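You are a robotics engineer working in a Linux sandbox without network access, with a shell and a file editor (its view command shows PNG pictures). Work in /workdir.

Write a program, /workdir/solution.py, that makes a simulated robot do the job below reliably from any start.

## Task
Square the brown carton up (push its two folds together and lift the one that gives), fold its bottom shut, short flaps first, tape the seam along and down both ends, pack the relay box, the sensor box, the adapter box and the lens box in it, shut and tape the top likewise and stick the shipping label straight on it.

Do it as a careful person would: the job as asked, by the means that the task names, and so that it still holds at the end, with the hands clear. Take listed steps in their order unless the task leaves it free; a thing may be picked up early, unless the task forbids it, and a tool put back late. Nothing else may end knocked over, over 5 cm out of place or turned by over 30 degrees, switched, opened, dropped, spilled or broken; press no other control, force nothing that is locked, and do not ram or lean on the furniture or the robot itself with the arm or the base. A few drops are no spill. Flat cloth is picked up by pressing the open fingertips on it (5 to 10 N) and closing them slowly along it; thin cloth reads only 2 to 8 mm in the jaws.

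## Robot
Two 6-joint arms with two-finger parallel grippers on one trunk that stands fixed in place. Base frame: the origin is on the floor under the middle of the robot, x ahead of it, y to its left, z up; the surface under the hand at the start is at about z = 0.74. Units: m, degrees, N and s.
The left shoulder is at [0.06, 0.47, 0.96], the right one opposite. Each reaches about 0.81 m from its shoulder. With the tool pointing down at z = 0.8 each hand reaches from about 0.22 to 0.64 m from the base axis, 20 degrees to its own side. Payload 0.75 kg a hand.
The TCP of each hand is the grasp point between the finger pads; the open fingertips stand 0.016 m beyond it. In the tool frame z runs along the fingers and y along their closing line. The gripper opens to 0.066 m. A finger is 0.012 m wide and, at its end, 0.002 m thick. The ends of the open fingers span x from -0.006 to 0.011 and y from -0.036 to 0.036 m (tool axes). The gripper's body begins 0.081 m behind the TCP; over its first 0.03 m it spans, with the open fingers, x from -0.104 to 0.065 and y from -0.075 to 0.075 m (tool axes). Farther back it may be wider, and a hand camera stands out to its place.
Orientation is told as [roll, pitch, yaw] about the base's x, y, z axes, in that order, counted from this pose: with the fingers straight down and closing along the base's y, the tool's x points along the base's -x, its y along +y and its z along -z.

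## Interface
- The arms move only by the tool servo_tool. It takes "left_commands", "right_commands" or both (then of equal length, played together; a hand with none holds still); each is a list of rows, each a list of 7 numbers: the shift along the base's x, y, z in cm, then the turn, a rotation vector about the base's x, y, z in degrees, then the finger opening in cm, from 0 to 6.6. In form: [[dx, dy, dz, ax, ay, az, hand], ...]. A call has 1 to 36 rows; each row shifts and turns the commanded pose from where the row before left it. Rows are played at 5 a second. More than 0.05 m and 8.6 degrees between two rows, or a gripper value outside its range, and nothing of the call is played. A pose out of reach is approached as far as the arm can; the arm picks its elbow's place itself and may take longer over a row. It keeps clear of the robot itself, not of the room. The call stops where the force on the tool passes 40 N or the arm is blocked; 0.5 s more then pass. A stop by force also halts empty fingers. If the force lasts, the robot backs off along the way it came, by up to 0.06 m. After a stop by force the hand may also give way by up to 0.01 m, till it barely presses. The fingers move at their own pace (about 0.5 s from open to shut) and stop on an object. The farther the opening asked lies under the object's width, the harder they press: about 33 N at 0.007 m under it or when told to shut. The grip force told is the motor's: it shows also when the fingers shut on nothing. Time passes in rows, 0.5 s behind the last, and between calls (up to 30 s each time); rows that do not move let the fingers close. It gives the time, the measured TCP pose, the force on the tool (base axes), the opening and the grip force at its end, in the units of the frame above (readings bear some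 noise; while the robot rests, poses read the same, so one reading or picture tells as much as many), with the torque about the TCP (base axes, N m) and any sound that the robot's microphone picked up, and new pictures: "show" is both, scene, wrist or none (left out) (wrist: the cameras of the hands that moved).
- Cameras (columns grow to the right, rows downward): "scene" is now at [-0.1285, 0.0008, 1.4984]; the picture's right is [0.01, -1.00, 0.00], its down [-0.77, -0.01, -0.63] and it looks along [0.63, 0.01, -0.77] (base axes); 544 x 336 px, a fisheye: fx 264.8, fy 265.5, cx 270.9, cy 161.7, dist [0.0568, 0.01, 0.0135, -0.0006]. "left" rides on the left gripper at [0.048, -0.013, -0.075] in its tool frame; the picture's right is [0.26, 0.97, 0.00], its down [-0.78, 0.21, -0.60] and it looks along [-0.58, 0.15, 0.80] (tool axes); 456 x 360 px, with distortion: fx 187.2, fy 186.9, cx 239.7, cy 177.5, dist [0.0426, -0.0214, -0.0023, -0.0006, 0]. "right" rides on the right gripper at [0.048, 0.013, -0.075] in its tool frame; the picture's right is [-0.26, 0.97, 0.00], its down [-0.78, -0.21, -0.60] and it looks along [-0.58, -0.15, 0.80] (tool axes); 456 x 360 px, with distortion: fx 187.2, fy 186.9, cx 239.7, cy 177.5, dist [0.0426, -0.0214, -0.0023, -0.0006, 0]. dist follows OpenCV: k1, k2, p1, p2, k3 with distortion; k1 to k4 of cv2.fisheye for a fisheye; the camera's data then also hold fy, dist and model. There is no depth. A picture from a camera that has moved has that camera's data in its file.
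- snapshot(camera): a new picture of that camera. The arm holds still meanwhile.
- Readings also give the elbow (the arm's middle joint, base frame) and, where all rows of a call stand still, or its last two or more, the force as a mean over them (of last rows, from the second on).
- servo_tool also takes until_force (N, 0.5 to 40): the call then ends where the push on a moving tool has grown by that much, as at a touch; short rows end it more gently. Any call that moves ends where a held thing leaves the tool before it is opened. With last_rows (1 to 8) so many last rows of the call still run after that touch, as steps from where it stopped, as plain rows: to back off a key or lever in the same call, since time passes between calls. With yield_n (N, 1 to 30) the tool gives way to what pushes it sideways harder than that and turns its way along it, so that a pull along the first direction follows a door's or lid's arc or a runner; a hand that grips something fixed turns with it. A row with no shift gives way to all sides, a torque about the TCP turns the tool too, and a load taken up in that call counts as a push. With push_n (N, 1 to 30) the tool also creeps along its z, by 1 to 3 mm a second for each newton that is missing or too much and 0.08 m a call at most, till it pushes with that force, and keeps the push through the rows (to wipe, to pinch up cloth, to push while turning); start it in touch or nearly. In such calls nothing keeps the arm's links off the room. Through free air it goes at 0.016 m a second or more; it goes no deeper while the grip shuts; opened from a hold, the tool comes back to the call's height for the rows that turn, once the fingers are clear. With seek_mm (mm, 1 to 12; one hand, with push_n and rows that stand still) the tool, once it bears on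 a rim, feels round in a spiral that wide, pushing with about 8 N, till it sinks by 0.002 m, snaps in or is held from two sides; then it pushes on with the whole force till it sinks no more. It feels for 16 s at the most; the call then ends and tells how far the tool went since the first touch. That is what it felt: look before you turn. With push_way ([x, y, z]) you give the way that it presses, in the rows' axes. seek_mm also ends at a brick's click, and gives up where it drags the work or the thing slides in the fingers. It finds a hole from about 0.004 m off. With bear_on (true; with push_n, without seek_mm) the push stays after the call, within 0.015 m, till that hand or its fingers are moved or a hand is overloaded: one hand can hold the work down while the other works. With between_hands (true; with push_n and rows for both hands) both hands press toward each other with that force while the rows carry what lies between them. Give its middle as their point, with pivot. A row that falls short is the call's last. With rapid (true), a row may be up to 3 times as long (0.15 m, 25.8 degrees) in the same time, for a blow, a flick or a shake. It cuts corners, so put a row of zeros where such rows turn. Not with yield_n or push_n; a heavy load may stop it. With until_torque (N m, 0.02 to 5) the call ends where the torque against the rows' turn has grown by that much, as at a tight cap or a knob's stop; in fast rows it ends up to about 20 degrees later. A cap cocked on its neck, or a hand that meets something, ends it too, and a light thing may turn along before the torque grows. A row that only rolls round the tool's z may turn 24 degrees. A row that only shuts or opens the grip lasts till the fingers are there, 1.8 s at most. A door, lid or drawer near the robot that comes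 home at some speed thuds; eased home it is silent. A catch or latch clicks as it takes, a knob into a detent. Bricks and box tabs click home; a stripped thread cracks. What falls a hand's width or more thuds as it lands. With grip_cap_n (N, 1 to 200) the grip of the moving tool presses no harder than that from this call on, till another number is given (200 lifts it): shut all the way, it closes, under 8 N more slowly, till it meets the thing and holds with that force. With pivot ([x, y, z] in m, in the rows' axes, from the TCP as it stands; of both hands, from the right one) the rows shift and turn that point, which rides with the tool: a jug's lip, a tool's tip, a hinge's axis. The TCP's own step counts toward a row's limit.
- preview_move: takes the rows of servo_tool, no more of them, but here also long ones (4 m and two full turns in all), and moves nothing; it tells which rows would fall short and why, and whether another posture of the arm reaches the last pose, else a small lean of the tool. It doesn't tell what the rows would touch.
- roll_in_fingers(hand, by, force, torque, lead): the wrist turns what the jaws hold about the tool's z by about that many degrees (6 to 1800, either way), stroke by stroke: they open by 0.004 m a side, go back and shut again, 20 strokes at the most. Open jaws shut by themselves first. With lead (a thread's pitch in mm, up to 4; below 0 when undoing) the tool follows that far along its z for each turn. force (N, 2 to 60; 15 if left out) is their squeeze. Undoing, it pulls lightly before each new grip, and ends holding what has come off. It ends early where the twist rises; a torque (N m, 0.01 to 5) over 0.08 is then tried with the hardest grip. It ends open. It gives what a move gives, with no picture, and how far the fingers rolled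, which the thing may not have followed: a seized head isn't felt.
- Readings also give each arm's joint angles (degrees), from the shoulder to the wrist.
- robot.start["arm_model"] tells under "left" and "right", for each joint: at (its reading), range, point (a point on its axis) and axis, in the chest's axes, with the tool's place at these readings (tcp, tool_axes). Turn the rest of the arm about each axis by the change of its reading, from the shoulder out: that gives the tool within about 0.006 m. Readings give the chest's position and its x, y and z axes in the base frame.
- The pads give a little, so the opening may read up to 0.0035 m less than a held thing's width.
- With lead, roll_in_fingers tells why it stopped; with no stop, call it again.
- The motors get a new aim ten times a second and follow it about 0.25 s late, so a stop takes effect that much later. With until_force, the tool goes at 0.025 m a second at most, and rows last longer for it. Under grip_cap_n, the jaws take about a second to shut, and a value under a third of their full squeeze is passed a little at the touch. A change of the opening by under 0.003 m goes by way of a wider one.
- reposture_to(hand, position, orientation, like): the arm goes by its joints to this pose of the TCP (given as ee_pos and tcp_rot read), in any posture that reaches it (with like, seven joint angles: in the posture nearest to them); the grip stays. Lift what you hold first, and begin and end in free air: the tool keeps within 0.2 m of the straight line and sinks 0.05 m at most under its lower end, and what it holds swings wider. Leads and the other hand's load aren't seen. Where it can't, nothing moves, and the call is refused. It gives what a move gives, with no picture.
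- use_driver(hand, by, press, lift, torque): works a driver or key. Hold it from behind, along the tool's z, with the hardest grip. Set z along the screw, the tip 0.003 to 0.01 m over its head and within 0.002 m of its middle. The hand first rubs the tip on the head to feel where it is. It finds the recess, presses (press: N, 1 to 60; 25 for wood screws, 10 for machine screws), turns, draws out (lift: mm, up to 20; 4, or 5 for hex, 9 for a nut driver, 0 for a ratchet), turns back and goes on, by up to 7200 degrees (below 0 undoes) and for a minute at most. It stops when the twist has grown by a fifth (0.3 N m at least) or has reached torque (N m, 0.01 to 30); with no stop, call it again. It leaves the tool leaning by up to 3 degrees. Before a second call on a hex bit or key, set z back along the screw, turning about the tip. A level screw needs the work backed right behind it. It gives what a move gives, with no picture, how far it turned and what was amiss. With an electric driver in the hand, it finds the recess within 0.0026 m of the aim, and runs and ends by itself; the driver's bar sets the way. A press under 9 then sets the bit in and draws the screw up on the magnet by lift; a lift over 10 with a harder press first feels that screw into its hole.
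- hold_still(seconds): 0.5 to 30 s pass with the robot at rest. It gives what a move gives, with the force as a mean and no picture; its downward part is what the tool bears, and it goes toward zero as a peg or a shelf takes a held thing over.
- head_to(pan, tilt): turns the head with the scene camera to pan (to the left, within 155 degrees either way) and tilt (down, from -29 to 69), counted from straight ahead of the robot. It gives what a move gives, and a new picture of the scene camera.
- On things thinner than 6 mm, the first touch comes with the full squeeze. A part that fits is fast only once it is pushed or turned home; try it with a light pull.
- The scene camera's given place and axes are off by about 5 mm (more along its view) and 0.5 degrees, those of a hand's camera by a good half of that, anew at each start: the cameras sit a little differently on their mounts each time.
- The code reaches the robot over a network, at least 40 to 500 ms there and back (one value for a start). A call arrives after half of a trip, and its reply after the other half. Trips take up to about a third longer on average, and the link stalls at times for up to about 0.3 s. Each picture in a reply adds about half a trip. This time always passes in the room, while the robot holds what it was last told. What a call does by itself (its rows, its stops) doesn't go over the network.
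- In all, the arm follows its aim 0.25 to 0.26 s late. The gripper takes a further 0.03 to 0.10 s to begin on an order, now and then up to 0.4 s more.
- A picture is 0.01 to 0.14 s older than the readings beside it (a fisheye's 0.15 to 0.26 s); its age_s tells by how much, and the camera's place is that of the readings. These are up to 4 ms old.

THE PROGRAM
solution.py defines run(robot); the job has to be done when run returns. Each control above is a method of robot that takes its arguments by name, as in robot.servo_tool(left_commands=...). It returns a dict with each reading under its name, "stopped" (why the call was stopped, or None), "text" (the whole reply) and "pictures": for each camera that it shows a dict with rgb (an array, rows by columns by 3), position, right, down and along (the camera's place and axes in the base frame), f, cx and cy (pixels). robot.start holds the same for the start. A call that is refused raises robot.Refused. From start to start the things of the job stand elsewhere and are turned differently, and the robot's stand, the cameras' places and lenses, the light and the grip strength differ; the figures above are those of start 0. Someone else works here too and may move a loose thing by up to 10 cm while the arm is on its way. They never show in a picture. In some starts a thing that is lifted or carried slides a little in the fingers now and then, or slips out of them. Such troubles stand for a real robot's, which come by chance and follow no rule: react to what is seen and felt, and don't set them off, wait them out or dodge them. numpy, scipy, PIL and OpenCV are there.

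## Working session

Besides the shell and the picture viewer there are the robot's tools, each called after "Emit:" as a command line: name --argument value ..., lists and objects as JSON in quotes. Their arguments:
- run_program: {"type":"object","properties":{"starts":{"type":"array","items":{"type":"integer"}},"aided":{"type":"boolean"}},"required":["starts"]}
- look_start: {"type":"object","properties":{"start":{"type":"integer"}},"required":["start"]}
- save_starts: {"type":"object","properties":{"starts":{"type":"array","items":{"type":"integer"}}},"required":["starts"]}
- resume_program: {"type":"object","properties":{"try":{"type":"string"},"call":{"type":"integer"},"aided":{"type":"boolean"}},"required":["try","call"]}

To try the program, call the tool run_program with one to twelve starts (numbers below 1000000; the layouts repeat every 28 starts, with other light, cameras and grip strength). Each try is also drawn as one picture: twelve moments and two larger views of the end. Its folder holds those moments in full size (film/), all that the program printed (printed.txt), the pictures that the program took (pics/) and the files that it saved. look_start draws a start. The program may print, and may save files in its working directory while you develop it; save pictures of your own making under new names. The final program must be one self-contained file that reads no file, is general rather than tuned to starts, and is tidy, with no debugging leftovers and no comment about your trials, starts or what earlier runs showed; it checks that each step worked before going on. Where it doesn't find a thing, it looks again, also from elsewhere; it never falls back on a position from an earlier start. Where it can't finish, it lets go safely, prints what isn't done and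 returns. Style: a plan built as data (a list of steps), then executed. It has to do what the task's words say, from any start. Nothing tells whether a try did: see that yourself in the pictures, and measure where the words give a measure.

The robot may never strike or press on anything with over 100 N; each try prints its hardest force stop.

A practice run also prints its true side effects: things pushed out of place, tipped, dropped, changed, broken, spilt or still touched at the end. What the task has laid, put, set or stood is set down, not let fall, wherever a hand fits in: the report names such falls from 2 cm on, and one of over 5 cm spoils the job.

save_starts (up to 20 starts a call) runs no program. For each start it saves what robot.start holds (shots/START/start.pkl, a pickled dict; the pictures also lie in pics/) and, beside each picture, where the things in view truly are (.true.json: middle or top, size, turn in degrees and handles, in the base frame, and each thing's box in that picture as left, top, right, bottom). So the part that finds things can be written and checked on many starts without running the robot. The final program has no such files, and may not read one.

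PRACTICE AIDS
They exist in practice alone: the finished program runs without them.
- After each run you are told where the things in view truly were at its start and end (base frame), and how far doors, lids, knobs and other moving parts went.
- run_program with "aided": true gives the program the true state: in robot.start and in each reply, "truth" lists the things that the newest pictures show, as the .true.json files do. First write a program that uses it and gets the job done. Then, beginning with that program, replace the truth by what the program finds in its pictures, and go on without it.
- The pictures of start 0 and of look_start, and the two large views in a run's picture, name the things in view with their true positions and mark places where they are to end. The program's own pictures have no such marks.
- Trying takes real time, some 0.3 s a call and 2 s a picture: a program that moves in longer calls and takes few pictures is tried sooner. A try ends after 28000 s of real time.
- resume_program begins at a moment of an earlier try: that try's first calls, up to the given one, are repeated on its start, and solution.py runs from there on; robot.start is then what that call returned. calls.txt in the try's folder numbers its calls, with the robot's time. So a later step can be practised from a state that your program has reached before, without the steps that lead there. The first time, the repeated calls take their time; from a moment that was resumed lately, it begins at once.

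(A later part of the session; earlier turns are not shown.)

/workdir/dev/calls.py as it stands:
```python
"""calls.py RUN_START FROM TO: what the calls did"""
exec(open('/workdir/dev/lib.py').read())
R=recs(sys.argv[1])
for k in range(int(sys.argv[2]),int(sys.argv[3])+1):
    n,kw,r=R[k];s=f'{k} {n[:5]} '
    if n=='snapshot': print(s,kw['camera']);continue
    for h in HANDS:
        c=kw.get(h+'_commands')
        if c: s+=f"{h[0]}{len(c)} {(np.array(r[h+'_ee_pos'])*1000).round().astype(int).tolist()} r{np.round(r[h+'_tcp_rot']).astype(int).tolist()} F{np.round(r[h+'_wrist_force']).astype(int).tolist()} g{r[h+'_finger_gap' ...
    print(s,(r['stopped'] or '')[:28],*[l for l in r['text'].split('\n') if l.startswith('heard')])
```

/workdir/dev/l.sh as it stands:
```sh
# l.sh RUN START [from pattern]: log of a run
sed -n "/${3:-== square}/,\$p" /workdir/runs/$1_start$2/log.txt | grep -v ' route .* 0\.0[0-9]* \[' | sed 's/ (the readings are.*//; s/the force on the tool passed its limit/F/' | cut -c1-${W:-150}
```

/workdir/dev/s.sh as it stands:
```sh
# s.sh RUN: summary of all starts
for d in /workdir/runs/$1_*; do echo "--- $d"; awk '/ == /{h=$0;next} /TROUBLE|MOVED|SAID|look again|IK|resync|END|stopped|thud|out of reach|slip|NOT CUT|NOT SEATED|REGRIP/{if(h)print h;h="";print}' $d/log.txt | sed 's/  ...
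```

Emit:
run_program --starts '[1,2,10,15,9,3,7,16,0,13]' --aided true

```text
start 1: the program ran to its end; ended at 890 s after 411 calls; force stops 0; side effects: none; picture: runs/049_start1/film.png
truly, at the start (base frame, m): brown carton middle [0.417, 0.009, 0.742], turned -88.0 degrees; relay box middle [0.459, 0.214, 0.755], turned 2.0 degrees; brown carton inside top [0.373, 0.007, 0.818], turned -88.0 degrees; sensor box middle [0.342, 0.193, 0.756], turned -12.0 degrees; adapter box middle [0.65, 0.117, 0.757], turned -81.0 degrees; lens box middle [0.608, 0.206, 0.762], turned -7.0 degrees; shipping label middle [0.631, -0.11, 0.815], turned -80.0 degrees; brown carton back bottom flap middle [0.333, -0.144, 0.751], turned to 0.0 degrees (shut 90.0, open 0.0); brown carton back wall middle [0.422, -0.141, 0.751], turned to 178.0 degrees (shut 90.0, open 0.0); brown carton front bottom flap middle [0.328, 0.006, 0.742], turned to 0.0 degrees (shut 90.0, open 0.0); brown carton left bottom flap middle [0.331, 0.036, 0.748], turned to 0.0 degrees (shut 90.0, open 0.0); brown carton left wall middle [0.416, 0.039, 0.748], turned to 2.0 degrees (shut 90.0, open 0.0); brown carton back top flap middle [0.511, -0.138, 0.751], turned to 0.0 degrees (shut 90.0, open 0.0); brown carton front top flap middle [0.506, 0.012, 0.742], turned to 0.0 degrees (shut 90.0, open 0.0); brown carton left top flap middle [0.501, 0.042, 0.748], turned to 0.0 degrees (shut 90.0, open 0.0); red tape gun middle [0.416, -0.311, 0.769], turned 4.0 degrees
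truly, at the end (base frame, m): brown carton middle [0.415, 0.077, 0.792], turned -73.0 degrees; shipping label middle [0.313, 0.034, 0.845], turned 16.0 degrees; brown carton right top flap middle [0.362, -0.008, 0.839], turned to 90.0 degrees (shut 90.0, open 0.0); brown carton right wall middle [0.372, -0.045, 0.792], turned to 92.0 degrees (shut 90.0, open 0.0); brown carton back top flap middle [0.303, 0.048, 0.843], turned to 90.3 degrees (shut 90.0, open 0.0); brown carton front top flap middle [0.378, 0.066, 0.843], turned to 90.3 degrees (shut 90.0, open 0.0); brown carton back wall middle [0.266, 0.037, 0.792], turned to 88.0 degrees (shut 90.0, open 0.0); brown carton left top flap middle [0.319, 0.122, 0.839], turned to 90.0 degrees (shut 90.0, open 0.0); red tape gun middle [0.416, -0.315, 0.769], turned 4.0 degrees; brown carton left wall middle [0.309, 0.159, 0.792], turned to 92.0 degrees (shut 90.0, open 0.0); label feeder middle [0.657, -0.105, 0.777], turned -80.0 degrees; power adapter middle [0.59, -0.428, 0.756], turned -93.0 degrees
truly, parts that move: brown carton back bottom flap turns from 90 (shut) to 0 (open) degrees: 0 at the start, 0 to 90.3 on the way, 90 at the end; brown carton back wall turns from 90 (shut) to 0 (open) degrees: 178 at the start, 45 to 178 on the way, 88 at the end; brown carton front bottom flap turns from 90 (shut) to 0 (open) degrees: 0 at the start, 0 to 90.3 on the way, 90 at the end; brown carton left bottom flap turns from 90 (shut) to 0 (open) degrees: 0 at the start, 0 to 141.5 on the way, 89.7 at the end; brown carton left wall turns from 90 (shut) to 0 (open) degrees: 2 at the start, 2 to 135 on the way, 92 at the end; brown carton back top flap turns from 90 (shut) to 0 (open) degrees: 0 at the start, -61.4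 to 90.3 on the way, 90.3 at the end; brown carton front top flap turns from 90 (shut) to 0 (open) degrees: 0 at the start, -64.8 to 90.3 on the way, 90.3 at the end; brown carton left top flap turns from 90 (shut) to 0 (open) degrees: 0 at the start, 0 to 122.5 on the way, 90 at the end
The carton is packed, taped and labelled.

start 2: the program ran to its end; ended at 938 s after 438 calls; force stops 0; side effects: none; picture: runs/049_start2/film.png
truly, at the start (base frame, m): relay box middle [0.495, 0.196, 0.755], turned 2.0 degrees; brown carton inside top [0.333, 0.049, 0.818], turned -89.0 degrees; sensor box middle [0.336, 0.225, 0.756], turned 10.0 degrees; adapter box middle [0.61, 0.071, 0.757], turned -99.0 degrees; lens box middle [0.643, 0.176, 0.762], turned 2.0 degrees; shipping label middle [0.651, -0.126, 0.815], turned -72.0 degrees; brown carton back bottom flap middle [0.29, -0.102, 0.751], turned to 0.0 degrees (shut 90.0, open 0.0); brown carton back wall middle [0.379, -0.101, 0.751], turned to 178.0 degrees (shut 90.0, open 0.0); brown carton left bottom flap middle [0.292, 0.078, 0.748], turned to 0.0 degrees (shut 90.0, open 0.0); brown carton front bottom flap middle [0.289, 0.048, 0.742], turned to 0.0 degrees (shut 90.0, open 0.0); brown carton left wall middle [0.377, 0.079, 0.748], turned to 2.0 degrees (shut 90.0, open 0.0); brown carton back top flap middle [0.468, -0.1, 0.751], turned to 0.0 degrees (shut 90.0, open 0.0); brown carton left top flap middle [0.462, 0.08, 0.748], turned to 0.0 degrees (shut 90.0, open 0.0); red tape gun middle [0.418, -0.297, 0.769], turned 3.0 degrees; brown carton front top flap middle [0.466, 0.05, 0.742], turned to 0.0 degrees (shut 90.0, open 0.0)
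truly, at the end (base frame, m): brown carton middle [0.41, 0.084, 0.792], turned -71.0 degrees; shipping label middle [0.315, 0.032, 0.845], turned 20.0 degrees; brown carton right top flap middle [0.361, -0.004, 0.839], turned to 90.0 degrees (shut 90.0, open 0.0); brown carton right wall middle [0.372, -0.04, 0.792], turned to 92.1 degrees (shut 90.0, open 0.0); brown carton back top flap middle [0.299, 0.05, 0.843], turned to 90.3 degrees (shut 90.0, open 0.0); brown carton front top flap middle [0.374, 0.071, 0.843], turned to 90.3 degrees (shut 90.0, open 0.0); brown carton back wall middle [0.263, 0.038, 0.792], turned to 87.9 degrees (shut 90.0, open 0.0); brown carton left top flap middle [0.312, 0.125, 0.839], turned to 90.0 degrees (shut 90.0, open 0.0); red tape gun middle [0.417, -0.299, 0.769], turned 4.0 degrees; brown carton left wall middle [0.301, 0.161, 0.792], turned to 92.1 degrees (shut 90.0, open 0.0); label feeder middle [0.676, -0.118, 0.777], turned -72.0 degrees; power adapter middle [0.59, -0.428, 0.756], turned -93.0 degrees
truly, parts that move: brown carton back bottom flap turns from 90 (shut) to 0 (open) degrees: 0 at the start, 0 to 90.3 on the way, 90 at the end; brown carton back wall turns from 90 (shut) to 0 (open) degrees: 178 at the start, 45 to 178 on the way, 87.9 at the end; brown carton left bottom flap turns from 90 (shut) to 0 (open) degrees: 0 at the start, 0 to 141.8 on the way, 89.7 at the end; brown carton front bottom flap turns from 90 (shut) to 0 (open) degrees: 0 at the start, 0 to 90.3 on the way, 90 at the end; brown carton left wall turns from 90 (shut) to 0 (open) degrees: 2 at the start, 2 to 135 on the way, 92.1 at the end; brown carton back top flap turns from 90 (shut) to 0 (open) degrees: 0 at the start,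 -64.8 to 90.3 on the way, 90.3 at the end; brown carton left top flap turns from 90 (shut) to 0 (open) degrees: 0 at the start, 0 to 122.3 on the way, 90 at the end; brown carton front top flap turns from 90 (shut) to 0 (open) degrees: 0 at the start, -67.9 to 90.3 on the way, 90.3 at the end
The carton is packed, taped and labelled.

start 10: the program ran to its end; ended at 571 s after 235 calls; force stops 1, the hardest at 43 N; side effects: none; picture: runs/049_start10/film.png
truly, at the start (base frame, m): brown carton middle [0.419, 0.025, 0.742], turned -72.0 degrees; relay box middle [0.467, 0.225, 0.755], turned -9.0 degrees; brown carton inside top [0.376, 0.011, 0.818], turned -72.0 degrees; sensor box middle [0.345, 0.191, 0.756], turned 4.0 degrees; adapter box middle [0.606, 0.07, 0.757], turned -65.0 degrees; lens box middle [0.592, 0.173, 0.762], turned 24.0 degrees; shipping label middle [0.675, -0.144, 0.815], turned -89.0 degrees; brown carton back bottom flap middle [0.379, -0.145, 0.751], turned to 0.0 degrees (shut 90.0, open 0.0); brown carton front bottom flap middle [0.334, -0.002, 0.742], turned to 0.0 degrees (shut 90.0, open 0.0); brown carton left bottom flap middle [0.329, 0.028, 0.748], turned to 0.0 degrees (shut 90.0, open 0.0); brown carton left wall middle [0.409, 0.053, 0.748], turned to 2.0 degrees (shut 90.0, open 0.0); brown carton left top flap middle [0.49, 0.079, 0.748], turned to 0.0 degrees (shut 90.0, open 0.0); brown carton back wall middle [0.464, -0.118, 0.751], turned to 178.0 degrees (shut 90.0, open 0.0); brown carton front top flap middle [0.503, 0.051, 0.742], turned to 0.0 degrees (shut 90.0, open 0.0); red tape gun middle [0.444, -0.292, 0.769], turned 1.0 degrees; brown carton back top flap middle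 [0.548, -0.091, 0.751], turned to 0.0 degrees (shut 90.0, open 0.0)
truly, at the end (base frame, m): brown carton middle [0.372, -0.034, 0.866], turned 102.0 degrees; relay box middle [0.467, 0.225, 0.755], turned -9.0 degrees; brown carton inside top [0.297, -0.05, 0.911], turned 102.0 degrees; sensor box middle [0.312, 0.247, 0.756], turned 8.0 degrees; adapter box middle [0.606, 0.07, 0.757], turned -65.0 degrees; lens box middle [0.592, 0.173, 0.762], turned 24.0 degrees; shipping label middle [0.675, -0.144, 0.815], turned -89.0 degrees; brown carton back bottom flap middle [0.26, -0.064, 0.917], turned to 89.8 degrees (shut 90.0, open 0.0); brown carton right bottom flap middle [0.285, 0.015, 0.913], turned to 89.9 degrees (shut 90.0, open 0.0); brown carton back wall middle [0.223, -0.072, 0.866], turned to 87.6 degrees (shut 90.0, open 0.0); brown carton front bottom flap middle [0.334, -0.042, 0.917], turned to 90.2 degrees (shut 90.0, open 0.0); brown carton left bottom flap middle [0.31, -0.12, 0.913], turned to 89.9 degrees (shut 90.0, open 0.0); brown carton right wall middle [0.275, 0.052, 0.866], turned to 92.4 degrees (shut 90.0, open 0.0); brown carton left wall middle [0.319, -0.158, 0.866], turned to 92.4 degrees (shut 90.0, open 0.0); brown carton back top flap middle [0.223, -0.072, 0.778], turned to 0.6 degrees (shut 90.0, open 0.0); brown carton right top flap middle [0.276, 0.052, 0.781], turned to 0.1 degrees (shut 90.0, open 0.0)
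truly, parts that move: brown carton back bottom flap turns from 90 (shut) to 0 (open) degrees: 0 at the start, 0 to 90.3 on the way, 89.8 at the end; brown carton front bottom flap turns from 90 (shut) to 0 (open) degrees: 0 at the start, 0 to 90.3 on the way, 90.2 at the end; brown carton left bottom flap turns from 90 (shut) to 0 (open) degrees: 0 at the start, 0 to 137.8 on the way, 89.9 at the end; brown carton left wall turns from 90 (shut) to 0 (open) degrees: 2 at the start, 2 to 135 on the way, 92.4 at the end; brown carton left top flap turns from 90 (shut) to 0 (open) degrees: 0 at the start, 0 to 0.3 on the way, 0.3 at the end; brown carton back wall turns from 90 (shut) to 0 (open) degrees: 178 at the start, 45 to 178 on the way, 87.6 at the end; brown carton front top flap turns from 90 (shut) to 0 (open) degrees: 0 at the start, 0 to 11.2 on the way, 4.6 at the end; brown carton back top flap turns from 90 (shut) to 0 (open) degrees: 0 at the start, -1.4 to 1.1 on the way, 0.6 at the end
Failed: spread the long top flaps

start 15: the program ran to its end; ended at 590 s after 248 calls; force stops 1, the hardest at 40 N; side effects: none; picture: runs/049_start15/film.png
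truly, at the start (base frame, m): brown carton middle [0.422, 0.018, 0.742], turned -77.0 degrees; relay box middle [0.497, 0.199, 0.755], turned -1.0 degrees; brown carton inside top [0.379, 0.008, 0.818], turned -77.0 degrees; sensor box middle [0.327, 0.192, 0.756], turned 2.0 degrees; adapter box middle [0.644, 0.099, 0.757], turned -98.0 degrees; lens box middle [0.627, 0.195, 0.762], turned -2.0 degrees; shipping label middle [0.619, -0.068, 0.815], turned -73.0 degrees; brown carton back bottom flap middle [0.369, -0.148, 0.751], turned to 0.0 degrees (shut 90.0, open 0.0); brown carton back wall middle [0.456, -0.129, 0.751], turned to 178.0 degrees (shut 90.0, open 0.0); brown carton front bottom flap middle [0.336, -0.002, 0.742], turned to 0.0 degrees (shut 90.0, open 0.0); brown carton left bottom flap middle [0.333, 0.028, 0.748], turned to 0.0 degrees (shut 90.0, open 0.0); brown carton left wall middle [0.416, 0.047, 0.748], turned to 2.0 degrees (shut 90.0, open 0.0); brown carton back top flap middle [0.542, -0.109, 0.751], turned to 0.0 degrees (shut 90.0, open 0.0); brown carton left top flap middle [0.498, 0.066, 0.748], turned to 0.0 degrees (shut 90.0, open 0.0); brown carton front top flap middle [0.509, 0.037, 0.742], turned to 0.0 degrees (shut 90.0, open 0.0); red tape gun middle [0.525, -0.291, 0.769], turned 8.0 degrees
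truly, at the end (base frame, m): brown carton middle [0.243, -0.059, 0.792], turned 113.0 degrees; relay box middle [0.505, 0.188, 0.755], turned -3.0 degrees; brown carton inside top [0.314, -0.029, 0.748], turned 113.0 degrees; sensor box middle [0.327, 0.192, 0.756], turned 2.0 degrees; adapter box middle [0.644, 0.099, 0.757], turned -98.0 degrees; lens box middle [0.627, 0.195, 0.762], turned -2.0 degrees; shipping label middle [0.619, -0.068, 0.815], turned -73.0 degrees; brown carton back top flap middle [0.405, 0.004, 0.876], turned to -31.4 degrees (shut 90.0, open 0.0); brown carton right top flap middle [0.273, 0.066, 0.877], turned to 1.2 degrees (shut 90.0, open 0.0); brown carton back wall middle [0.387, -0.004, 0.792], turned to 87.8 degrees (shut 90.0, open 0.0); brown carton right wall middle [0.273, 0.067, 0.792], turned to 92.2 degrees (shut 90.0, open 0.0); label feeder middle [0.644, -0.061, 0.777], turned -73.0 degrees; brown carton back bottom flap middle [0.352, -0.019, 0.742], turned to 90.1 degrees (shut 90.0, open 0.0); brown carton right bottom flap middle [0.287, 0.031, 0.746], turned to 89.9 degrees (shut 90.0, open 0.0); brown carton left top flap middle [0.357, -0.13, 0.877], turned to -0.0 degrees (shut 90.0, open 0.0); brown carton front top flap middle [0.226, -0.067, 0.876], turned to -29.9 degrees (shut 90.0, open 0.0)
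truly, parts that move: brown carton back bottom flap turns from 90 (shut) to 0 (open) degrees: 0 at the start, -0.5 to 90.3 on the way, 90.1 at the end; brown carton back wall turns from 90 (shut) to 0 (open) degrees: 178 at the start, 45 to 178 on the way, 87.8 at the end; brown carton front bottom flap turns from 90 (shut) to 0 (open) degrees: 0 at the start, 0 to 90.3 on the way, 90.2 at the end; brown carton left bottom flap turns from 90 (shut) to 0 (open) degrees: 0 at the start, 0 to 140.8 on the way, 89.9 at the end; brown carton left wall turns from 90 (shut) to 0 (open) degrees: 2 at the start, 2 to 135 on the way, 92.2 at the end; brown carton back top flap turns from 90 (shut) to 0 (open) degrees: 0 at the start, -65.6 to 4.6 on the way, -31.4 at the end; brown carton left top flap turns from 90 (shut) to 0 (open) degrees: 0 at the start, 0 to 0 on the way, -0 at the end; brown carton front top flap turns from 90 (shut) to 0 (open) degrees: 0 at the start, -62.8 to 2.4 on the way, -29.9 at the end
Failed: pack the relay box

start 9: the program ran to its end; ended at 937 s after 404 calls; force stops 0; side effects: none; picture: runs/049_start9/film.png
truly, at the start (base frame, m): brown carton middle [0.377, 0.022, 0.742], turned -77.0 degrees; relay box middle [0.49, 0.222, 0.755], turned 8.0 degrees; brown carton inside top [0.333, 0.011, 0.818], turned -77.0 degrees; sensor box middle [0.309, 0.203, 0.756], turned 8.0 degrees; adapter box middle [0.557, 0.122, 0.757], turned -63.0 degrees; lens box middle [0.652, 0.203, 0.762], turned 20.0 degrees; shipping label middle [0.619, -0.11, 0.815], turned -69.0 degrees; brown carton back bottom flap middle [0.325, -0.145, 0.751], turned to 0.0 degrees (shut 90.0, open 0.0); brown carton back wall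 middle [0.412, -0.124, 0.751], turned to 178.0 degrees (shut 90.0, open 0.0); brown carton front bottom flap middle [0.29, 0.001, 0.742], turned to 0.0 degrees (shut 90.0, open 0.0); brown carton left bottom flap middle [0.287, 0.031, 0.748], turned to 0.0 degrees (shut 90.0, open 0.0); brown carton left wall middle [0.37, 0.051, 0.748], turned to 2.0 degrees (shut 90.0, open 0.0); brown carton back top flap middle [0.498, -0.103, 0.751], turned to 0.0 degrees (shut 90.0, open 0.0); brown carton left top flap middle [0.452, 0.071, 0.748], turned to 0.0 degrees (shut 90.0, open 0.0); brown carton front top flap middle [0.463, 0.043, 0.742], turned to 0.0 degrees (shut 90.0, open 0.0); red tape gun middle [0.501, -0.289, 0.769], turned 4.0 degrees
truly, at the end (base frame, m): brown carton middle [0.412, 0.079, 0.792], turned -72.0 degrees; shipping label middle [0.314, 0.028, 0.845], turned 18.0 degrees; brown carton right top flap middle [0.361, -0.007, 0.839], turned to 90.0 degrees (shut 90.0, open 0.0); brown carton right wall middle [0.371, -0.044, 0.792], turned to 91.9 degrees (shut 90.0, open 0.0); brown carton back top flap middle [0.301, 0.049, 0.843], turned to 90.3 degrees (shut 90.0, open 0.0); brown carton front top flap middle [0.376, 0.067, 0.843], turned to 90.3 degrees (shut 90.0, open 0.0); brown carton back wall middle [0.265, 0.037, 0.792], turned to 88.1 degrees (shut 90.0, open 0.0); brown carton left top flap middle [0.316, 0.123, 0.839], turned to 90.0 degrees (shut 90.0, open 0.0); red tape gun middle [0.499, -0.296, 0.769], turned 3.0 degrees; brown carton left wall middle [0.306, 0.16, 0.792], turned to 91.9 degrees (shut 90.0, open 0.0); label feeder middle [0.643, -0.101, 0.777], turned -69.0 degrees; power adapter middle [0.59, -0.428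, 0.756], turned -93.0 degrees
truly, parts that move: brown carton back bottom flap turns from 90 (shut) to 0 (open) degrees: 0 at the start, 0 to 90.3 on the way, 90 at the end; brown carton back wall turns from 90 (shut) to 0 (open) degrees: 178 at the start, 45 to 178 on the way, 88.1 at the end; brown carton front bottom flap turns from 90 (shut) to 0 (open) degrees: 0 at the start, 0 to 90.3 on the way, 90 at the end; brown carton left bottom flap turns from 90 (shut) to 0 (open) degrees: 0 at the start, 0 to 142.8 on the way, 89.7 at the end; brown carton left wall turns from 90 (shut) to 0 (open) degrees: 2 at the start, 2 to 135 on the way, 91.9 at the end; brown carton back top flap turns from 90 (shut) to 0 (open) degrees: 0 at the start, -62.2 to 90.3 on the way, 90.3 at the end; brown carton left top flap turns from 90 (shut) to 0 (open) degrees: 0 at the start, 0 to 121.9 on the way, 90 at the end; brown carton front top flap turns from 90 (shut) to 0 (open) degrees: 0 at the start, -65.3 to 90.3 on the way, 90.3 at the end
The carton is packed, taped and labelled.

start 3: the program ran to its end; ended at 906 s after 413 calls; force stops 0; side effects: none; picture: runs/049_start3/film.png
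truly, at the start (base frame, m): relay box middle [0.492, 0.213, 0.755], turned 8.0 degrees; brown carton inside top [0.391, 0.017, 0.818], turned -84.0 degrees; sensor box middle [0.328, 0.209, 0.756], turned 31.0 degrees; adapter box middle [0.617, 0.133, 0.757], turned -72.0 degrees; lens box middle [0.599, 0.224, 0.762], turned 1.0 degrees; shipping label middle [0.63, -0.112, 0.815], turned -79.0 degrees; brown carton back bottom flap middle [0.362, -0.137, 0.751], turned to 0.0 degrees (shut 90.0, open 0.0); brown carton front bottom flap middle [0.347, 0.012, 0.742], turned to 0.0 degrees (shut 90.0, open 0.0); brown carton left bottom flap middle [0.348, 0.043, 0.748], turned to 0.0 degrees (shut 90.0, open 0.0); brown carton back wall middle [0.45, -0.128, 0.751], turned to 178.0 degrees (shut 90.0, open 0.0); brown carton left wall middle [0.432, 0.051, 0.748], turned to 2.0 degrees (shut 90.0, open 0.0); brown carton left top flap middle [0.517, 0.059, 0.748], turned to 0.0 degrees (shut 90.0, open 0.0); brown carton back top flap middle [0.538, -0.12, 0.751], turned to 0.0 degrees (shut 90.0, open 0.0); brown carton front top flap middle [0.524, 0.03, 0.742], turned to 0.0 degrees (shut 90.0, open 0.0); red tape gun middle [0.479, -0.299, 0.769], turned 9.0 degrees
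truly, at the end (base frame, m): brown carton middle [0.408, 0.083, 0.792], turned -71.0 degrees; shipping label middle [0.314, 0.036, 0.845], turned 19.0 degrees; brown carton right top flap middle [0.359, -0.004, 0.839], turned to 90.0 degrees (shut 90.0, open 0.0); brown carton right wall middle [0.37, -0.041, 0.792], turned to 92.0 degrees (shut 90.0, open 0.0); brown carton back top flap middle [0.297, 0.05, 0.843], turned to 90.3 degrees (shut 90.0, open 0.0); brown carton front top flap middle [0.372, 0.07, 0.843], turned to 90.3 degrees (shut 90.0, open 0.0); brown carton back wall middle [0.261, 0.037, 0.792], turned to 88.0 degrees (shut 90.0, open 0.0); brown carton left top flap middle [0.311, 0.124, 0.839], turned to 90.0 degrees (shut 90.0, open 0.0); red tape gun middle [0.477, -0.299, 0.769], turned 8.0 degrees; brown carton left wall middle [0.299, 0.161, 0.792], turned to 92.0 degrees (shut 90.0, open 0.0); label feeder middle [0.656, -0.106, 0.777], turned -79.0 degrees
truly, parts that move: brown carton back bottom flap turns from 90 (shut) to 0 (open) degrees: 0 at the start, 0 to 90.3 on the way, 90 at the end; brown carton front bottom flap turns from 90 (shut) to 0 (open) degrees: 0 at the start, 0 to 90.3 on the way, 90 at the end; brown carton left bottom flap turns from 90 (shut) to 0 (open) degrees: 0 at the start, 0 to 139 on the way, 89.7 at the end; brown carton back wall turns from 90 (shut) to 0 (open) degrees: 178 at the start, 45 to 178 on the way, 88 at the end; brown carton left wall turns from 90 (shut) to 0 (open) degrees: 2 at the start, 2 to 135 on the way, 92 at the end; brown carton left top flap turns from 90 (shut) to 0 (open) degrees: 0 at the start, 0 to 119.2 on the way, 90 at the end; brown carton back top flap turns from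 90 (shut) to 0 (open) degrees: 0 at the start, -60.9 to 90.3 on the way, 90.3 at the end; brown carton front top flap turns from 90 (shut) to 0 (open) degrees: 0 at the start, -67.1 to 90.3 on the way, 90.3 at the end
The carton is packed, taped and labelled.

start 7: the program ran to its end; ended at 1013 s after 426 calls; force stops 0; side effects: none; picture: runs/049_start7/film.png
truly, at the start (base frame, m): relay box middle [0.468, 0.204, 0.755], turned 10.0 degrees; brown carton inside top [0.343, -0.028, 0.818], turned -69.0 degrees; sensor box middle [0.326, 0.213, 0.756], turned -11.0 degrees; adapter box middle [0.622, 0.083, 0.757], turned -74.0 degrees; lens box middle [0.599, 0.23, 0.762], turned -23.0 degrees; shipping label middle [0.626, -0.057, 0.815], turned -93.0 degrees; brown carton back bottom flap middle [0.355, -0.184, 0.751], turned to 0.0 degrees (shut 90.0, open 0.0); brown carton front bottom flap middle [0.301, -0.044, 0.742], turned to 0.0 degrees (shut 90.0, open 0.0); brown carton back wall middle [0.438, -0.153, 0.751], turned to 178.0 degrees (shut 90.0, open 0.0); brown carton left bottom flap middle [0.294, -0.015, 0.748], turned to 0.0 degrees (shut 90.0, open 0.0); brown carton left wall middle [0.374, 0.016, 0.748], turned to 2.0 degrees (shut 90.0, open 0.0); brown carton back top flap middle [0.521, -0.121, 0.751], turned to 0.0 degrees (shut 90.0, open 0.0); brown carton front top flap middle [0.467, 0.019, 0.742], turned to 0.0 degrees (shut 90.0, open 0.0); brown carton left top flap middle [0.453, 0.046, 0.748], turned to 0.0 degrees (shut 90.0, open 0.0); red tape gun middle [0.53, -0.293, 0.769], turned 13.0 degrees; label feeder middle [0.652, -0.058, 0.777], turned -93.0 degrees
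truly, at the end (base frame, m): brown carton middle [0.431, 0.087, 0.792], turned -63.0 degrees; shipping label middle [0.354, 0.031, 0.845], turned 26.0 degrees; brown carton right top flap middle [0.394, -0.006, 0.839], turned to 90.0 degrees (shut 90.0, open 0.0); brown carton right wall middle [0.41, -0.041, 0.792], turned to 92.2 degrees (shut 90.0, open 0.0); brown carton back top flap middle [0.326, 0.039, 0.843], turned to 90.3 degrees (shut 90.0, open 0.0); brown carton front top flap middle [0.397, 0.07, 0.843], turned to 90.3 degrees (shut 90.0, open 0.0); brown carton back wall middle [0.292, 0.022, 0.792], turned to 87.8 degrees (shut 90.0, open 0.0); brown carton left top flap middle [0.329, 0.115, 0.839], turned to 90.0 degrees (shut 90.0, open 0.0); red tape gun middle [0.531, -0.299, 0.769], turned 13.0 degrees; label feeder middle [0.652, -0.058, 0.777], turned -93.0 degrees; brown carton left wall middle [0.313, 0.149, 0.792], turned to 92.2 degrees (shut 90.0, open 0.0); power adapter middle [0.59, -0.428, 0.756], turned -93.0 degrees
truly, parts that move: brown carton back bottom flap turns from 90 (shut) to 0 (open) degrees: 0 at the start, -0.5 to 90.3 on the way, 90 at the end; brown carton front bottom flap turns from 90 (shut) to 0 (open) degrees: 0 at the start, 0 to 90.3 on the way, 90 at the end; brown carton back wall turns from 90 (shut) to 0 (open) degrees: 178 at the start, 45 to 178 on the way, 87.8 at the end; brown carton left bottom flap turns from 90 (shut) to 0 (open) degrees: 0 at the start, 0 to 138.7 on the way, 89.7 at the end; brown carton left wall turns from 90 (shut) to 0 (open) degrees: 2 at the start, 2 to 135 on the way, 92.2 at the end; brown carton back top flap turns from 90 (shut) to 0 (open) degrees: 0 at the start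, -64.6 to 90.3 on the way, 90.3 at the end; brown carton front top flap turns from 90 (shut) to 0 (open) degrees: 0 at the start, -65.7 to 90.3 on the way, 90.3 at the end; brown carton left top flap turns from 90 (shut) to 0 (open) degrees: 0 at the start, 0 to 123.4 on the way, 90 at the end
The carton is packed, taped and labelled.

start 16: the program ran to its end; ended at 959 s after 424 calls; force stops 0; side effects: none; picture: runs/049_start16/film.png
truly, at the start (base frame, m): relay box middle [0.465, 0.231, 0.755], turned 0.0 degrees; brown carton inside top [0.394, 0.018, 0.818], turned -118.0 degrees; sensor box middle [0.311, 0.225, 0.756], turned 22.0 degrees; adapter box middle [0.615, 0.098, 0.757], turned -100.0 degrees; lens box middle [0.632, 0.215, 0.762], turned 11.0 degrees; shipping label middle [0.65, -0.138, 0.815], turned -93.0 degrees; brown carton back bottom flap middle [0.283, -0.092, 0.751], turned to 0.0 degrees (shut 90.0, open 0.0); brown carton back wall middle [0.361, -0.135, 0.751], turned to 178.0 degrees (shut 90.0, open 0.0); brown carton front bottom flap middle [0.355, 0.039, 0.742], turned to 0.0 degrees (shut 90.0, open 0.0); brown carton left bottom flap middle [0.373, 0.064, 0.748], turned to 0.0 degrees (shut 90.0, open 0.0); brown carton back top flap middle [0.44, -0.177, 0.751], turned to 0.0 degrees (shut 90.0, open 0.0); brown carton left wall middle [0.447, 0.024, 0.748], turned to 2.0 degrees (shut 90.0, open 0.0); brown carton front top flap middle [0.511, -0.045, 0.742], turned to 0.0 degrees (shut 90.0, open 0.0); brown carton left top flap middle [0.522, -0.017, 0.748], turned to 0.0 degrees (shut 90.0, open 0.0); red tape gun middle [0.459, -0.313, 0.769], turned 5.0 degrees
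truly, at the end (base frame, m): brown carton middle [0.414, 0.08, 0.792], turned -71.0 degrees; shipping label middle [0.319, 0.032, 0.845], turned 19.0 degrees; brown carton right top flap middle [0.365, -0.007, 0.839], turned to 90.0 degrees (shut 90.0, open 0.0); brown carton right wall middle [0.376, -0.044, 0.792], turned to 92.2 degrees (shut 90.0, open 0.0); brown carton back top flap middle [0.303, 0.047, 0.843], turned to 90.3 degrees (shut 90.0, open 0.0); brown carton front top flap middle [0.378, 0.067, 0.843], turned to 90.3 degrees (shut 90.0, open 0.0); brown carton back wall middle [0.267, 0.035, 0.792], turned to 87.8 degrees (shut 90.0, open 0.0); brown carton left top flap middle [0.317, 0.121, 0.839], turned to 90.0 degrees (shut 90.0, open 0.0); red tape gun middle [0.465, -0.321, 0.769], turned 4.0 degrees; brown carton left wall middle [0.305, 0.158, 0.792], turned to 92.2 degrees (shut 90.0, open 0.0); label feeder middle [0.676, -0.139, 0.777], turned -93.0 degrees; power adapter middle [0.59, -0.428, 0.756], turned -93.0 degrees
truly, parts that move: brown carton back bottom flap turns from 90 (shut) to 0 (open) degrees: 0 at the start, 0 to 90.3 on the way, 90 at the end; brown carton back wall turns from 90 (shut) to 0 (open) degrees: 178 at the start, 45 to 178 on the way, 87.8 at the end; brown carton front bottom flap turns from 90 (shut) to 0 (open) degrees: 0 at the start, 0 to 90.3 on the way, 90 at the end; brown carton left bottom flap turns from 90 (shut) to 0 (open) degrees: 0 at the start, 0 to 142.1 on the way, 89.7 at the end; brown carton back top flap turns from 90 (shut) to 0 (open) degrees: 0 at the start, -61 to 90.3 on the way, 90.3 at the end; brown carton left wall turns from 90 (shut) to 0 (open) degrees: 2 at the start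, 2 to 135 on the way, 92.2 at the end; brown carton front top flap turns from 90 (shut) to 0 (open) degrees: 0 at the start, -65 to 90.3 on the way, 90.3 at the end; brown carton left top flap turns from 90 (shut) to 0 (open) degrees: 0 at the start, 0 to 118.9 on the way, 90 at the end
The carton is packed, taped and labelled.

start 0: the program ran to its end; ended at 911 s after 421 calls; force stops 0; side effects: none; picture: runs/049_start0/film.png
truly, at the start (base frame, m): brown carton middle [0.381, 0.029, 0.742], turned -77.0 degrees; relay box middle [0.463, 0.218, 0.755], turned 30.0 degrees; brown carton inside top [0.338, 0.019, 0.818], turned -77.0 degrees; sensor box middle [0.338, 0.2, 0.756], turned 4.0 degrees; adapter box middle [0.638, 0.064, 0.757], turned -84.0 degrees; lens box middle [0.594, 0.232, 0.762], turned -28.0 degrees; shipping label middle [0.624, -0.143, 0.815], turned -77.0 degrees; brown carton back bottom flap middle [0.327, -0.137, 0.751], turned to 0.0 degrees (shut 90.0, open 0.0); brown carton back wall middle [0.414, -0.118, 0.751], turned to 178.0 degrees (shut 90.0, open 0.0); brown carton front bottom flap middle [0.294, 0.009, 0.742], turned to 0.0 degrees (shut 90.0, open 0.0); brown carton left bottom flap middle [0.292, 0.04, 0.748], turned to 0.0 degrees (shut 90.0, open 0.0); brown carton back top flap middle [0.5, -0.098, 0.751], turned to 0.0 degrees (shut 90.0, open 0.0); brown carton left wall middle [0.375, 0.058, 0.748], turned to 2.0 degrees (shut 90.0, open 0.0); brown carton front top flap middle [0.468, 0.048, 0.742], turned to 0.0 degrees (shut 90.0, open 0.0); red tape gun middle [0.429, -0.308, 0.769], turned 6.0 degrees; brown carton left top flap middle [0.458, 0.076, 0.748], turned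 to 0.0 degrees (shut 90.0, open 0.0)
truly, at the end (base frame, m): brown carton middle [0.409, 0.083, 0.792], turned -70.0 degrees; shipping label middle [0.315, 0.03, 0.845], turned 19.0 degrees; brown carton right top flap middle [0.36, -0.004, 0.839], turned to 90.0 degrees (shut 90.0, open 0.0); brown carton right wall middle [0.372, -0.041, 0.792], turned to 92.2 degrees (shut 90.0, open 0.0); brown carton back top flap middle [0.299, 0.05, 0.843], turned to 90.3 degrees (shut 90.0, open 0.0); brown carton front top flap middle [0.373, 0.07, 0.843], turned to 90.3 degrees (shut 90.0, open 0.0); brown carton back wall middle [0.263, 0.037, 0.792], turned to 87.8 degrees (shut 90.0, open 0.0); brown carton left top flap middle [0.312, 0.124, 0.839], turned to 90.0 degrees (shut 90.0, open 0.0); red tape gun middle [0.434, -0.31, 0.769], turned 5.0 degrees; brown carton left wall middle [0.3, 0.161, 0.792], turned to 92.2 degrees (shut 90.0, open 0.0); label feeder middle [0.65, -0.137, 0.777], turned -77.0 degrees; power adapter middle [0.59, -0.428, 0.756], turned -93.0 degrees
truly, parts that move: brown carton back bottom flap turns from 90 (shut) to 0 (open) degrees: 0 at the start, 0 to 90.3 on the way, 90 at the end; brown carton back wall turns from 90 (shut) to 0 (open) degrees: 178 at the start, 45 to 178 on the way, 87.8 at the end; brown carton front bottom flap turns from 90 (shut) to 0 (open) degrees: 0 at the start, 0 to 90.3 on the way, 90 at the end; brown carton left bottom flap turns from 90 (shut) to 0 (open) degrees: 0 at the start, 0 to 142.6 on the way, 89.7 at the end; brown carton back top flap turns from 90 (shut) to 0 (open) degrees: 0 at the start, -65.7 to 90.3 on the way, 90.3 at the end; brown carton left wall turns from 90 (shut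) to 0 (open) degrees: 2 at the start, 2 to 135 on the way, 92.2 at the end; brown carton front top flap turns from 90 (shut) to 0 (open) degrees: 0 at the start, -66.8 to 90.3 on the way, 90.3 at the end; brown carton left top flap turns from 90 (shut) to 0 (open) degrees: 0 at the start, 0 to 123.1 on the way, 90 at the end
The carton is packed, taped and labelled.

start 13: the program ran to its end; ended at 1040 s after 454 calls; force stops 2, the hardest at 41 N; side effects: none; picture: runs/049_start13/film.png
truly, at the start (base frame, m): brown carton middle [0.393, -0.01, 0.742], turned -106.0 degrees; relay box middle [0.492, 0.216, 0.755], turned -7.0 degrees; brown carton inside top [0.35, 0.003, 0.818], turned -106.0 degrees; sensor box middle [0.348, 0.227, 0.756], turned 8.0 degrees; adapter box middle [0.62, 0.094, 0.757], turned -114.0 degrees; lens box middle [0.628, 0.215, 0.762], turned -10.0 degrees; shipping label middle [0.621, -0.07, 0.815], turned -104.0 degrees; brown carton back wall middle [0.351, -0.153, 0.751], turned to 178.0 degrees (shut 90.0, open 0.0); brown carton back bottom flap middle [0.266, -0.128, 0.751], turned to 0.0 degrees (shut 90.0, open 0.0); brown carton back top flap middle [0.436, -0.178, 0.751], turned to 0.0 degrees (shut 90.0, open 0.0); brown carton left bottom flap middle [0.32, 0.043, 0.748], turned to 0.0 degrees (shut 90.0, open 0.0); brown carton front bottom flap middle [0.308, 0.016, 0.742], turned to 0.0 degrees (shut 90.0, open 0.0); brown carton left wall middle [0.402, 0.019, 0.748], turned to 2.0 degrees (shut 90.0, open 0.0); brown carton front top flap middle [0.478, -0.035, 0.742], turned to 0.0 degrees (shut 90.0, open 0.0); brown carton left top flap middle [0.483, -0.005, 0.748], turned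 to 0.0 degrees (shut 90.0, open 0.0); red tape gun middle [0.468, -0.29, 0.769], turned 3.0 degrees
truly, at the end (base frame, m): brown carton middle [0.486, 0.161, 0.792], turned -39.0 degrees; relay box middle [0.433, 0.152, 0.762], turned -39.0 degrees; sensor box middle [0.385, 0.102, 0.763], turned -41.0 degrees; adapter box middle [0.454, 0.041, 0.764], turned -40.0 degrees; lens box middle [0.496, 0.089, 0.77], turned 139.0 degrees; shipping label middle [0.621, -0.07, 0.815], turned -104.0 degrees; brown carton back top flap middle [0.409, 0.075, 0.843], turned to 90.2 degrees (shut 90.0, open 0.0); brown carton right top flap middle [0.49, 0.061, 0.839], turned to 90.0 degrees (shut 90.0, open 0.0); brown carton front top flap middle [0.462, 0.131, 0.843], turned to 90.3 degrees (shut 90.0, open 0.0); brown carton left top flap middle [0.381, 0.145, 0.839], turned to 90.0 degrees (shut 90.0, open 0.0); brown carton back wall middle [0.385, 0.045, 0.792], turned to 87.8 degrees (shut 90.0, open 0.0); brown carton right wall middle [0.519, 0.036, 0.792], turned to 92.2 degrees (shut 90.0, open 0.0)
truly, parts that move: brown carton back wall turns from 90 (shut) to 0 (open) degrees: 178 at the start, 45 to 178 on the way, 87.8 at the end; brown carton back bottom flap turns from 90 (shut) to 0 (open) degrees: 0 at the start, 0 to 90.3 on the way, 90 at the end; brown carton back top flap turns from 90 (shut) to 0 (open) degrees: 0 at the start, -63.1 to 90.3 on the way, 90.2 at the end; brown carton left bottom flap turns from 90 (shut) to 0 (open) degrees: 0 at the start, 0 to 139.9 on the way, 89.7 at the end; brown carton front bottom flap turns from 90 (shut) to 0 (open) degrees: 0 at the start, 0 to 90.3 on the way, 90 at the end; brown carton left wall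 turns from 90 (shut) to 0 (open) degrees: 2 at the start, 2 to 135 on the way, 92.2 at the end; brown carton front top flap turns from 90 (shut) to 0 (open) degrees: 0 at the start, -67.1 to 90.3 on the way, 90.3 at the end; brown carton left top flap turns from 90 (shut) to 0 (open) degrees: 0 at the start, 0 to 122.3 on the way, 90 at the end
Failed: stick the label on
```

```bash
cd /workdir; cp -r src dev/src049; sh dev/s.sh 049 | cut -c1-135 | grep -v "SAID\|END" | head -120
```

```text
--- /workdir/runs/049_start0
#210 == pack the relay box t=471 19:04:14
#219 resync left [0.01 0.32] [ 56.  42.  45.  17.  79. 160.] [ 56.  43.  42.  16.  81. 161.]
#249 == pack the adapter box t=541 19:06:08
#254 IK left 0.0051 [  24.   69.   39.   59.   48. -100.]
#420 == clear the hands t=909 19:18:06
--- /workdir/runs/049_start1
#139 == turn it another quarter t=309 19:00:14
#142 resync right [0.01  1.618] [ 59.  -3. 117.  18.  37.  40.] [ 59.  -4. 117.  19.  36.  40.]
#410 == clear the hands t=888 19:17:18
--- /workdir/runs/049_start10
#189 == turn the carton upright t=454 19:03:52
#196   ! ['stopped in row 6 (left hand): F at 43 N
#196 TROUBLE stopped in row 6 (left hand): F at 43 N
#201 MOVED carton
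#209 == spread the long top flaps t=522 19:05:30
#213 TROUBLE the long flaps do not bend outward
#218 MOVED carton
#222 TROUBLE the long flaps do not bend outward
#227 MOVED carton
#230 IK left 0.0031 [ 76.  23. 100.   3.  24. 174.]
#231 TROUBLE the long flaps do not bend outward
#231 IK left 0.007 [ 77.  22. 101.   2.  23. 174.]
--- /workdir/runs/049_start13
#139 == turn it another quarter t=335 19:01:14
#142 resync right [0.008 1.342] [ 59.  -3. 117.  18.  37.  40.] [ 59.  -4. 117.  18.  36.  40.]
#238 == pack the adapter box t=570 19:07:05
#239 IK travel left 0.0026 [ 29.  56.  41.  23.  58. 174.]
#240 resync left [0.008 0.44 ] [ 28.  54.  46.  23.  56. 172.] [ 29.  56.  41.  23.  58. 174.]
#247 look again for adapter box
#257 MOVED adapter box
#261 MOVED adapter box
#265 MOVED adapter box
#269 look again for adapter box
#420 == take the label t=983 19:19:57
#424   ! ['stopped in row 4 (right hand): F at 41 N
#424 TROUBLE stopped in row 4 (right hand): F at 41 N
#429 resync right [0.008 1.753] [ 48.  17. 132.  -5. -35. -80.] [ 47.  17. 132.  -6. -36. -78.]
#431 MOVED label
#434   ! ['stopped in row 4 (right hand): F at 40 N
#434 TROUBLE stopped in row 4 (right hand): F at 40 N
#439 resync right [0.013 2.105] [  58.   38.   92.   85.  -43. -139.] [  58.   38.   92.   84.  -44. -138.]
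#443 == stick the label on t=1021 19:20:59
#444 IK travel right 0.1499 [  36.   60.   24. -106. -103.  -11.]
#444 TROUBLE the right hand cannot reach where it has to go
#444 IK left 0.012 [ 10.  -4.  49.  29. 125. -15.]
#447 IK travel right 0.1499 [  36.   60.   24. -106. -103.  -11.]
#447 TROUBLE the right hand cannot reach where it has to go
#447 IK left 0.0931 [  7.   5.  26.  41. 125.  -4.]
#450 IK travel right 0.15 [  36.   60.   24. -106. -103.  -11.]
#450 TROUBLE the right hand cannot reach where it has to go
#450 IK left 0.051 [  3.   1.  27.  38. 119.  -9.]
#452 IK left 0.0487 [ -2.  -3.  27.  39. 118. -12.]
#453 IK right 0.0145 [  64.   13.   79.   99.  -58. -174.]
--- /workdir/runs/049_start15
#45 == square the carton up t=92 18:54:52
#63 IK right 0.0 [  25.   17.  137.   78.   24. -124.]
#64   ! ['stopped in row 10 (right hand): F at 40 N
#69 IK right 0.0 [  26.   17.  137.   75.   24. -121.]
#210 == spread the long top flaps t=502 19:04:58
#210 IK travel left 0.0181 [  69.   17.   85.   -0.   44. -174.]
#214 IK left 0.009 [  69.   18.   88.    0.   40. -174.]
#215 IK left 0.0024 [  74.   23.   95.   -3.   28. -174.]
#219 == pack the relay box t=536 19:05:33
#225 TROUBLE the relay box was missed
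#234 TROUBLE the relay box was missed
#243 TROUBLE the relay box was missed
#245 IK right 0.014 [ -9. -10.  61.  31. 125. -34.]
#247 IK right 0.1189 [-13.   7.  23.  54. 125. -11.]
--- /workdir/runs/049_start16
#0 == calibrate the arms and cameras t=0 18:52:36
#26 resync right [0.022 1.909] [10. 43. 89. 69. 80. 95.] [10. 40. 89. 70. 80. 96.]
#232 == draw the lens box near t=529 19:06:20
#238 IK left 0.0125 [  17.   59.   41.   21.   70. -174.]
#240   ! ['left hand out of reach, approached as far as the arm can: row 15 (row 15: joint 6 at its end (1 is at the shoulder); short b
#240 TROUBLE a hand could not follow its way
#245 resync left [0.004 8.513] [ 17.  26. 101.  51.  52.  99.] [ 17.  25. 101.  51.  53.  91.]
#423 == clear the hands t=957 19:19:25
--- /workdir/runs/049_start2
#242 == pack the adapter box t=525 19:06:33
#243 look again for adapter box
#357 == tape the top seam from the other end t=771 19:13:43
#381 TROUBLE the tape has skipped a piece
#437 == clear the hands t=936 19:20:01
--- /workdir/runs/049_start3
#140 == turn it another quarter t=316 19:00:33
#143 resync right [0.011 1.362] [ 58.  -4. 118.  19.  37.  38.] [ 59.  -4. 117.  19.  36.  39.]
#231 == draw the lens box near t=514 19:05:34
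#233 resync left [0.008 1.383] [ 17.  53.  44.  20.  79. 105.] [ 17.  52.  45.  20.  78. 105.]
#240 == pack the adapter box t=528 19:05:58
#245 IK left 0.0047 [ 19.  64.  41.  43.  64. 174.]
#412 == clear the hands t=904 19:18:17
--- /workdir/runs/049_start7
#196 == spread the long top flaps t=482 19:04:52
#198 resync right [0.008 0.588] [ 42.  33.  63.  32.  71. 110.] [ 42.  33.  61.  31.  72. 112.]
#235 == draw the lens box near t=567 19:06:59
#240 MOVED lens box
#247 == pack the adapter box t=589 19:07:30
#259 TROUBLE the adapter box is out of reach
#425 == clear the hands t=1010 19:20:46
--- /workdir/runs/049_start9
#139 == turn it another quarter t=330 19:01:12
#142 resync right [0.009 1.428] [ 59.  -4. 118.  17.  36.  43.] [ 60.  -4. 117.  17.  35.  43.]
#238 == pack the adapter box t=560 19:07:02
#240 resync left [0.008 0.57 ] [ 32.  51.  48.   5.  74. 148.] [ 33.  52.  45.   5.  75. 149.]
#403 == clear the hands t=935 19:18:57
```

```bash
cd /workdir && W=125 sh dev/l.sh 049 10 "== tape the bottom seam from the other" | grep -v SAID | sed -n '10,34p'; python3 dev/calls.py 049_start10 190 200; echo; W=125 sh dev/l.sh 049 15 "== turn the carton upright" | grep -v SAID | head -24; python3 dev/calls.py 049_start15 220 226
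```

```text
#172   held [-182.   35.  -19.] g48 tw-0.7 q0.69 gap21.9 [ 6. 10.  0.]
#173   ! ['heard: rip, rip']
#173    middle [ 2. -0. 12.] heard: rip, rip
#177   ! ['heard: snap']
#180   held [-184.   33.  -17.] g48 tw0.2 q0.64 gap21.9 [ 6.  9. -2.]
#185   see tape gun (587.5 -333.2 769.0 y0.3) q0.87 n85 err [4. 8.] -1
#186   see carton (375.0 -48.4 740.0 y8.5) q0.85 n167 err [3. 6.] 1 bb:90 bw:88 fb:90 lb:90 lw:92 rb:90 rt:0 rw:92
#187   tape [35, 35, 34, 34, 34, 34, 33, 34, 34, 33, 33, 32, 32, 32, 32] 0.47
#189   tape [15, 15, 18, 21, 19] 0.64
#189 == turn the carton upright t=454 19:03:52
#192   see carton (375.0 -48.6 740.0 y8.5) q0.85 n164 err [3. 5.] 0 bb:90 bw:88 fb:90 lb:90 lt:-0 lw:92 rb:90 rt:0 rw:92
#196   ! ['stopped in row 6 (left hand): F at 43 N
#196 TROUBLE stopped in row 6 (left hand): F at 43 N
#201   see carton (356.9 -19.3 740.0 y14.6) q0.85 n172 err [2. 6.] -0 bt:0 bw:88 ft:1 lt:0 lw:92 rb:90 rt:1 rw:92
#201 MOVED carton
#204   see carton (356.8 -19.7 740.0 y14.6) q0.84 n170 err [2. 6.] -0 bt:0 ft:1 lb:90 lt:0 lw:92 rb:90 rt:1 rw:92
#209   see carton (354.6 -19.4 740.0 y11.4) q0.83 n143 err [1. 6.] 0 bb:90 bw:88 fb:90 lb:90 lt:0 lw:92 rb:90 rw:92
#209 == spread the long top flaps t=522 19:05:30
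#212   see carton (352.9 -19.6 740.0 y12.6) q0.88 n120 err [-1.  5.] 2 bb:90 bt:-1 bw:88 fb:90 ft:2 lb:90 lw:92 rb:90 rw:92
#213 TROUBLE the long flaps do not bend outward
#218   see carton (321.0 -31.4 740.0 y11.1) q0.88 n113 err [0. 5.] 1 bb:90 bt:1 bw:88 fb:90 ft:1 lb:90 lw:92 rb:90 rw:92
#218 MOVED carton
#221   see carton (319.8 -31.4 740.0 y12.1) q0.89 n104 err [-1.  5.] 2 bb:90 bt:1 bw:88 fb:90 ft:1 lb:90 lw:92 rb:90 rw:92
#222 TROUBLE the long flaps do not bend outward
#227   see carton (297.7 -38.2 740.0 y11.8) q0.87 n103 err [-1.  5.] 2 bb:90 bt:1 bw:88 fb:90 ft:1 lb:90 lw:92 rb:90 rw:92
190 servo l6 [362, 106, 929] r[-1, -49, -76] F[-8, 8, 2] g45  
191 servo r14 [388, -206, 919] r[-2, -47, 105] F[12, 2, -3] g0  
192 snaps  scene
193 servo l10 [369, 76, 848] r[-1, -48, -75] F[-8, 18, 7] g45 r10 [384, -173, 841] r[-2, -48, 106] F[-10, -15, 4] g0  
194 servo l36 [328, 97, 894] r[-83, 24, 29] F[5, 4, -14] g45 r36 [359, -160, 908] r[87, 19, 4] F[11, -9, -8] g0  
195 servo l20 [333, 106, 853] r[1, 48, 109] F[-12, 17, 5] g45 r20 [379, -148, 848] r[2, 48, -69] F[-7, -15, 2] g0  
196 servo l13 [336, 108, 837] r[0, 50, 108] F[-1, 4, 2] g45 r13 [383, -146, 842] r[5, 49, -67] F[1, -1, 2] g0  stopped in row 6 (left hand)
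197 servo l5 [333, 124, 925] r[1, 51, 109] F[1, 1, -7] g45  
198 servo r5 [387, -168, 925] r[4, 49, -68] F[-3, 0, -7] g0  
199 servo l27 [362, 103, 931] r[-2, -50, -76] F[-8, 8, 1] g45  
200 servo r26 [387, -207, 921] r[-1, -47, 104] F[10, 3, -4] g0  

#202 == turn the carton upright t=476 19:04:21
#205   see carton (373.7 -47.9 740.0 y7.3) q0.92 n191 err [-1. -5.] -1 bb:90 bt:2 bw:88 fb:90 lb:90 lt:-0 lw:92 rb:90 rw:92
#210   see carton (306.8 -34.6 740.0 y21.1) q0.87 n143 err [-4. -4.] 0 bt:1 bw:88 ft:-0 lb:90 lt:-0 lw:92 rb:90 rt:1 rw:92
#210 == spread the long top flaps t=502 19:04:58
#210 IK travel left 0.0181 [  69.   17.   85.   -0.   44. -174.]
#214   see carton (310.8 -33.5 740.0 y18.7) q0.90 n94 err [-0. -2.] -2 bb:90 bt:1 bw:88 fb:90 ft:-0 lt:-0 lw:92 rt:1 rw:92
#214 IK left 0.009 [  69.   18.   88.    0.   40. -174.]
#215 IK left 0.0024 [  74.   23.   95.   -3.   28. -174.]
#219   see carton (313.0 -32.3 740.0 y22.3) q0.85 n171 err [-1. -3.] -1 bt:-31 ft:-30 lt:-0 lw:92 rt:1 rw:92
#219 == pack the relay box t=536 19:05:33
#220   see relay box (497.4 193.9 740.0 y-2.2) q0.78 n39 err [ 0. -5.] -1
#224   see relay box (496.2 195.5 740.0 y-2.5) q0.93 n209 err [-1. -3.] -1
#225 TROUBLE the relay box was missed
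#229   see relay box (499.4 189.4 740.0 y-3.2) q0.84 n41 err [ 0. -6.] -1
#233   see relay box (498.7 191.1 740.0 y-3.4) q0.95 n220 err [-0. -4.] -1
#234 TROUBLE the relay box was missed
#238   see relay box (502.1 186.4 740.0 y-2.9) q0.82 n40 err [ 0. -6.] -1
#242   see relay box (501.5 187.9 740.0 y-3.4) q0.93 n214 err [-0. -4.] -1
#243 TROUBLE the relay box was missed
#245 IK right 0.014 [ -9. -10.  61.  31. 125. -34.]
#247 IK right 0.1189 [-13.   7.  23.  54. 125. -11.]
#248 END t=590 19:06:43
220 snaps  scene
221 servo l9 [503, 203, 860] r[0, 10, -6] F[-18, 11, -2] g66  
222 servo l2 [502, 204, 820] r[0, 10, -6] F[4, -3, 5] g66  
223 snaps  scene
224 snaps  left
225 servo l8 [504, 202, 785] r[-1, 9, -7] F[-4, 3, 21] g48  
226 servo l3 [504, 202, 786] r[-1, 9, -7] F[-5, 3, 20] g58  
```

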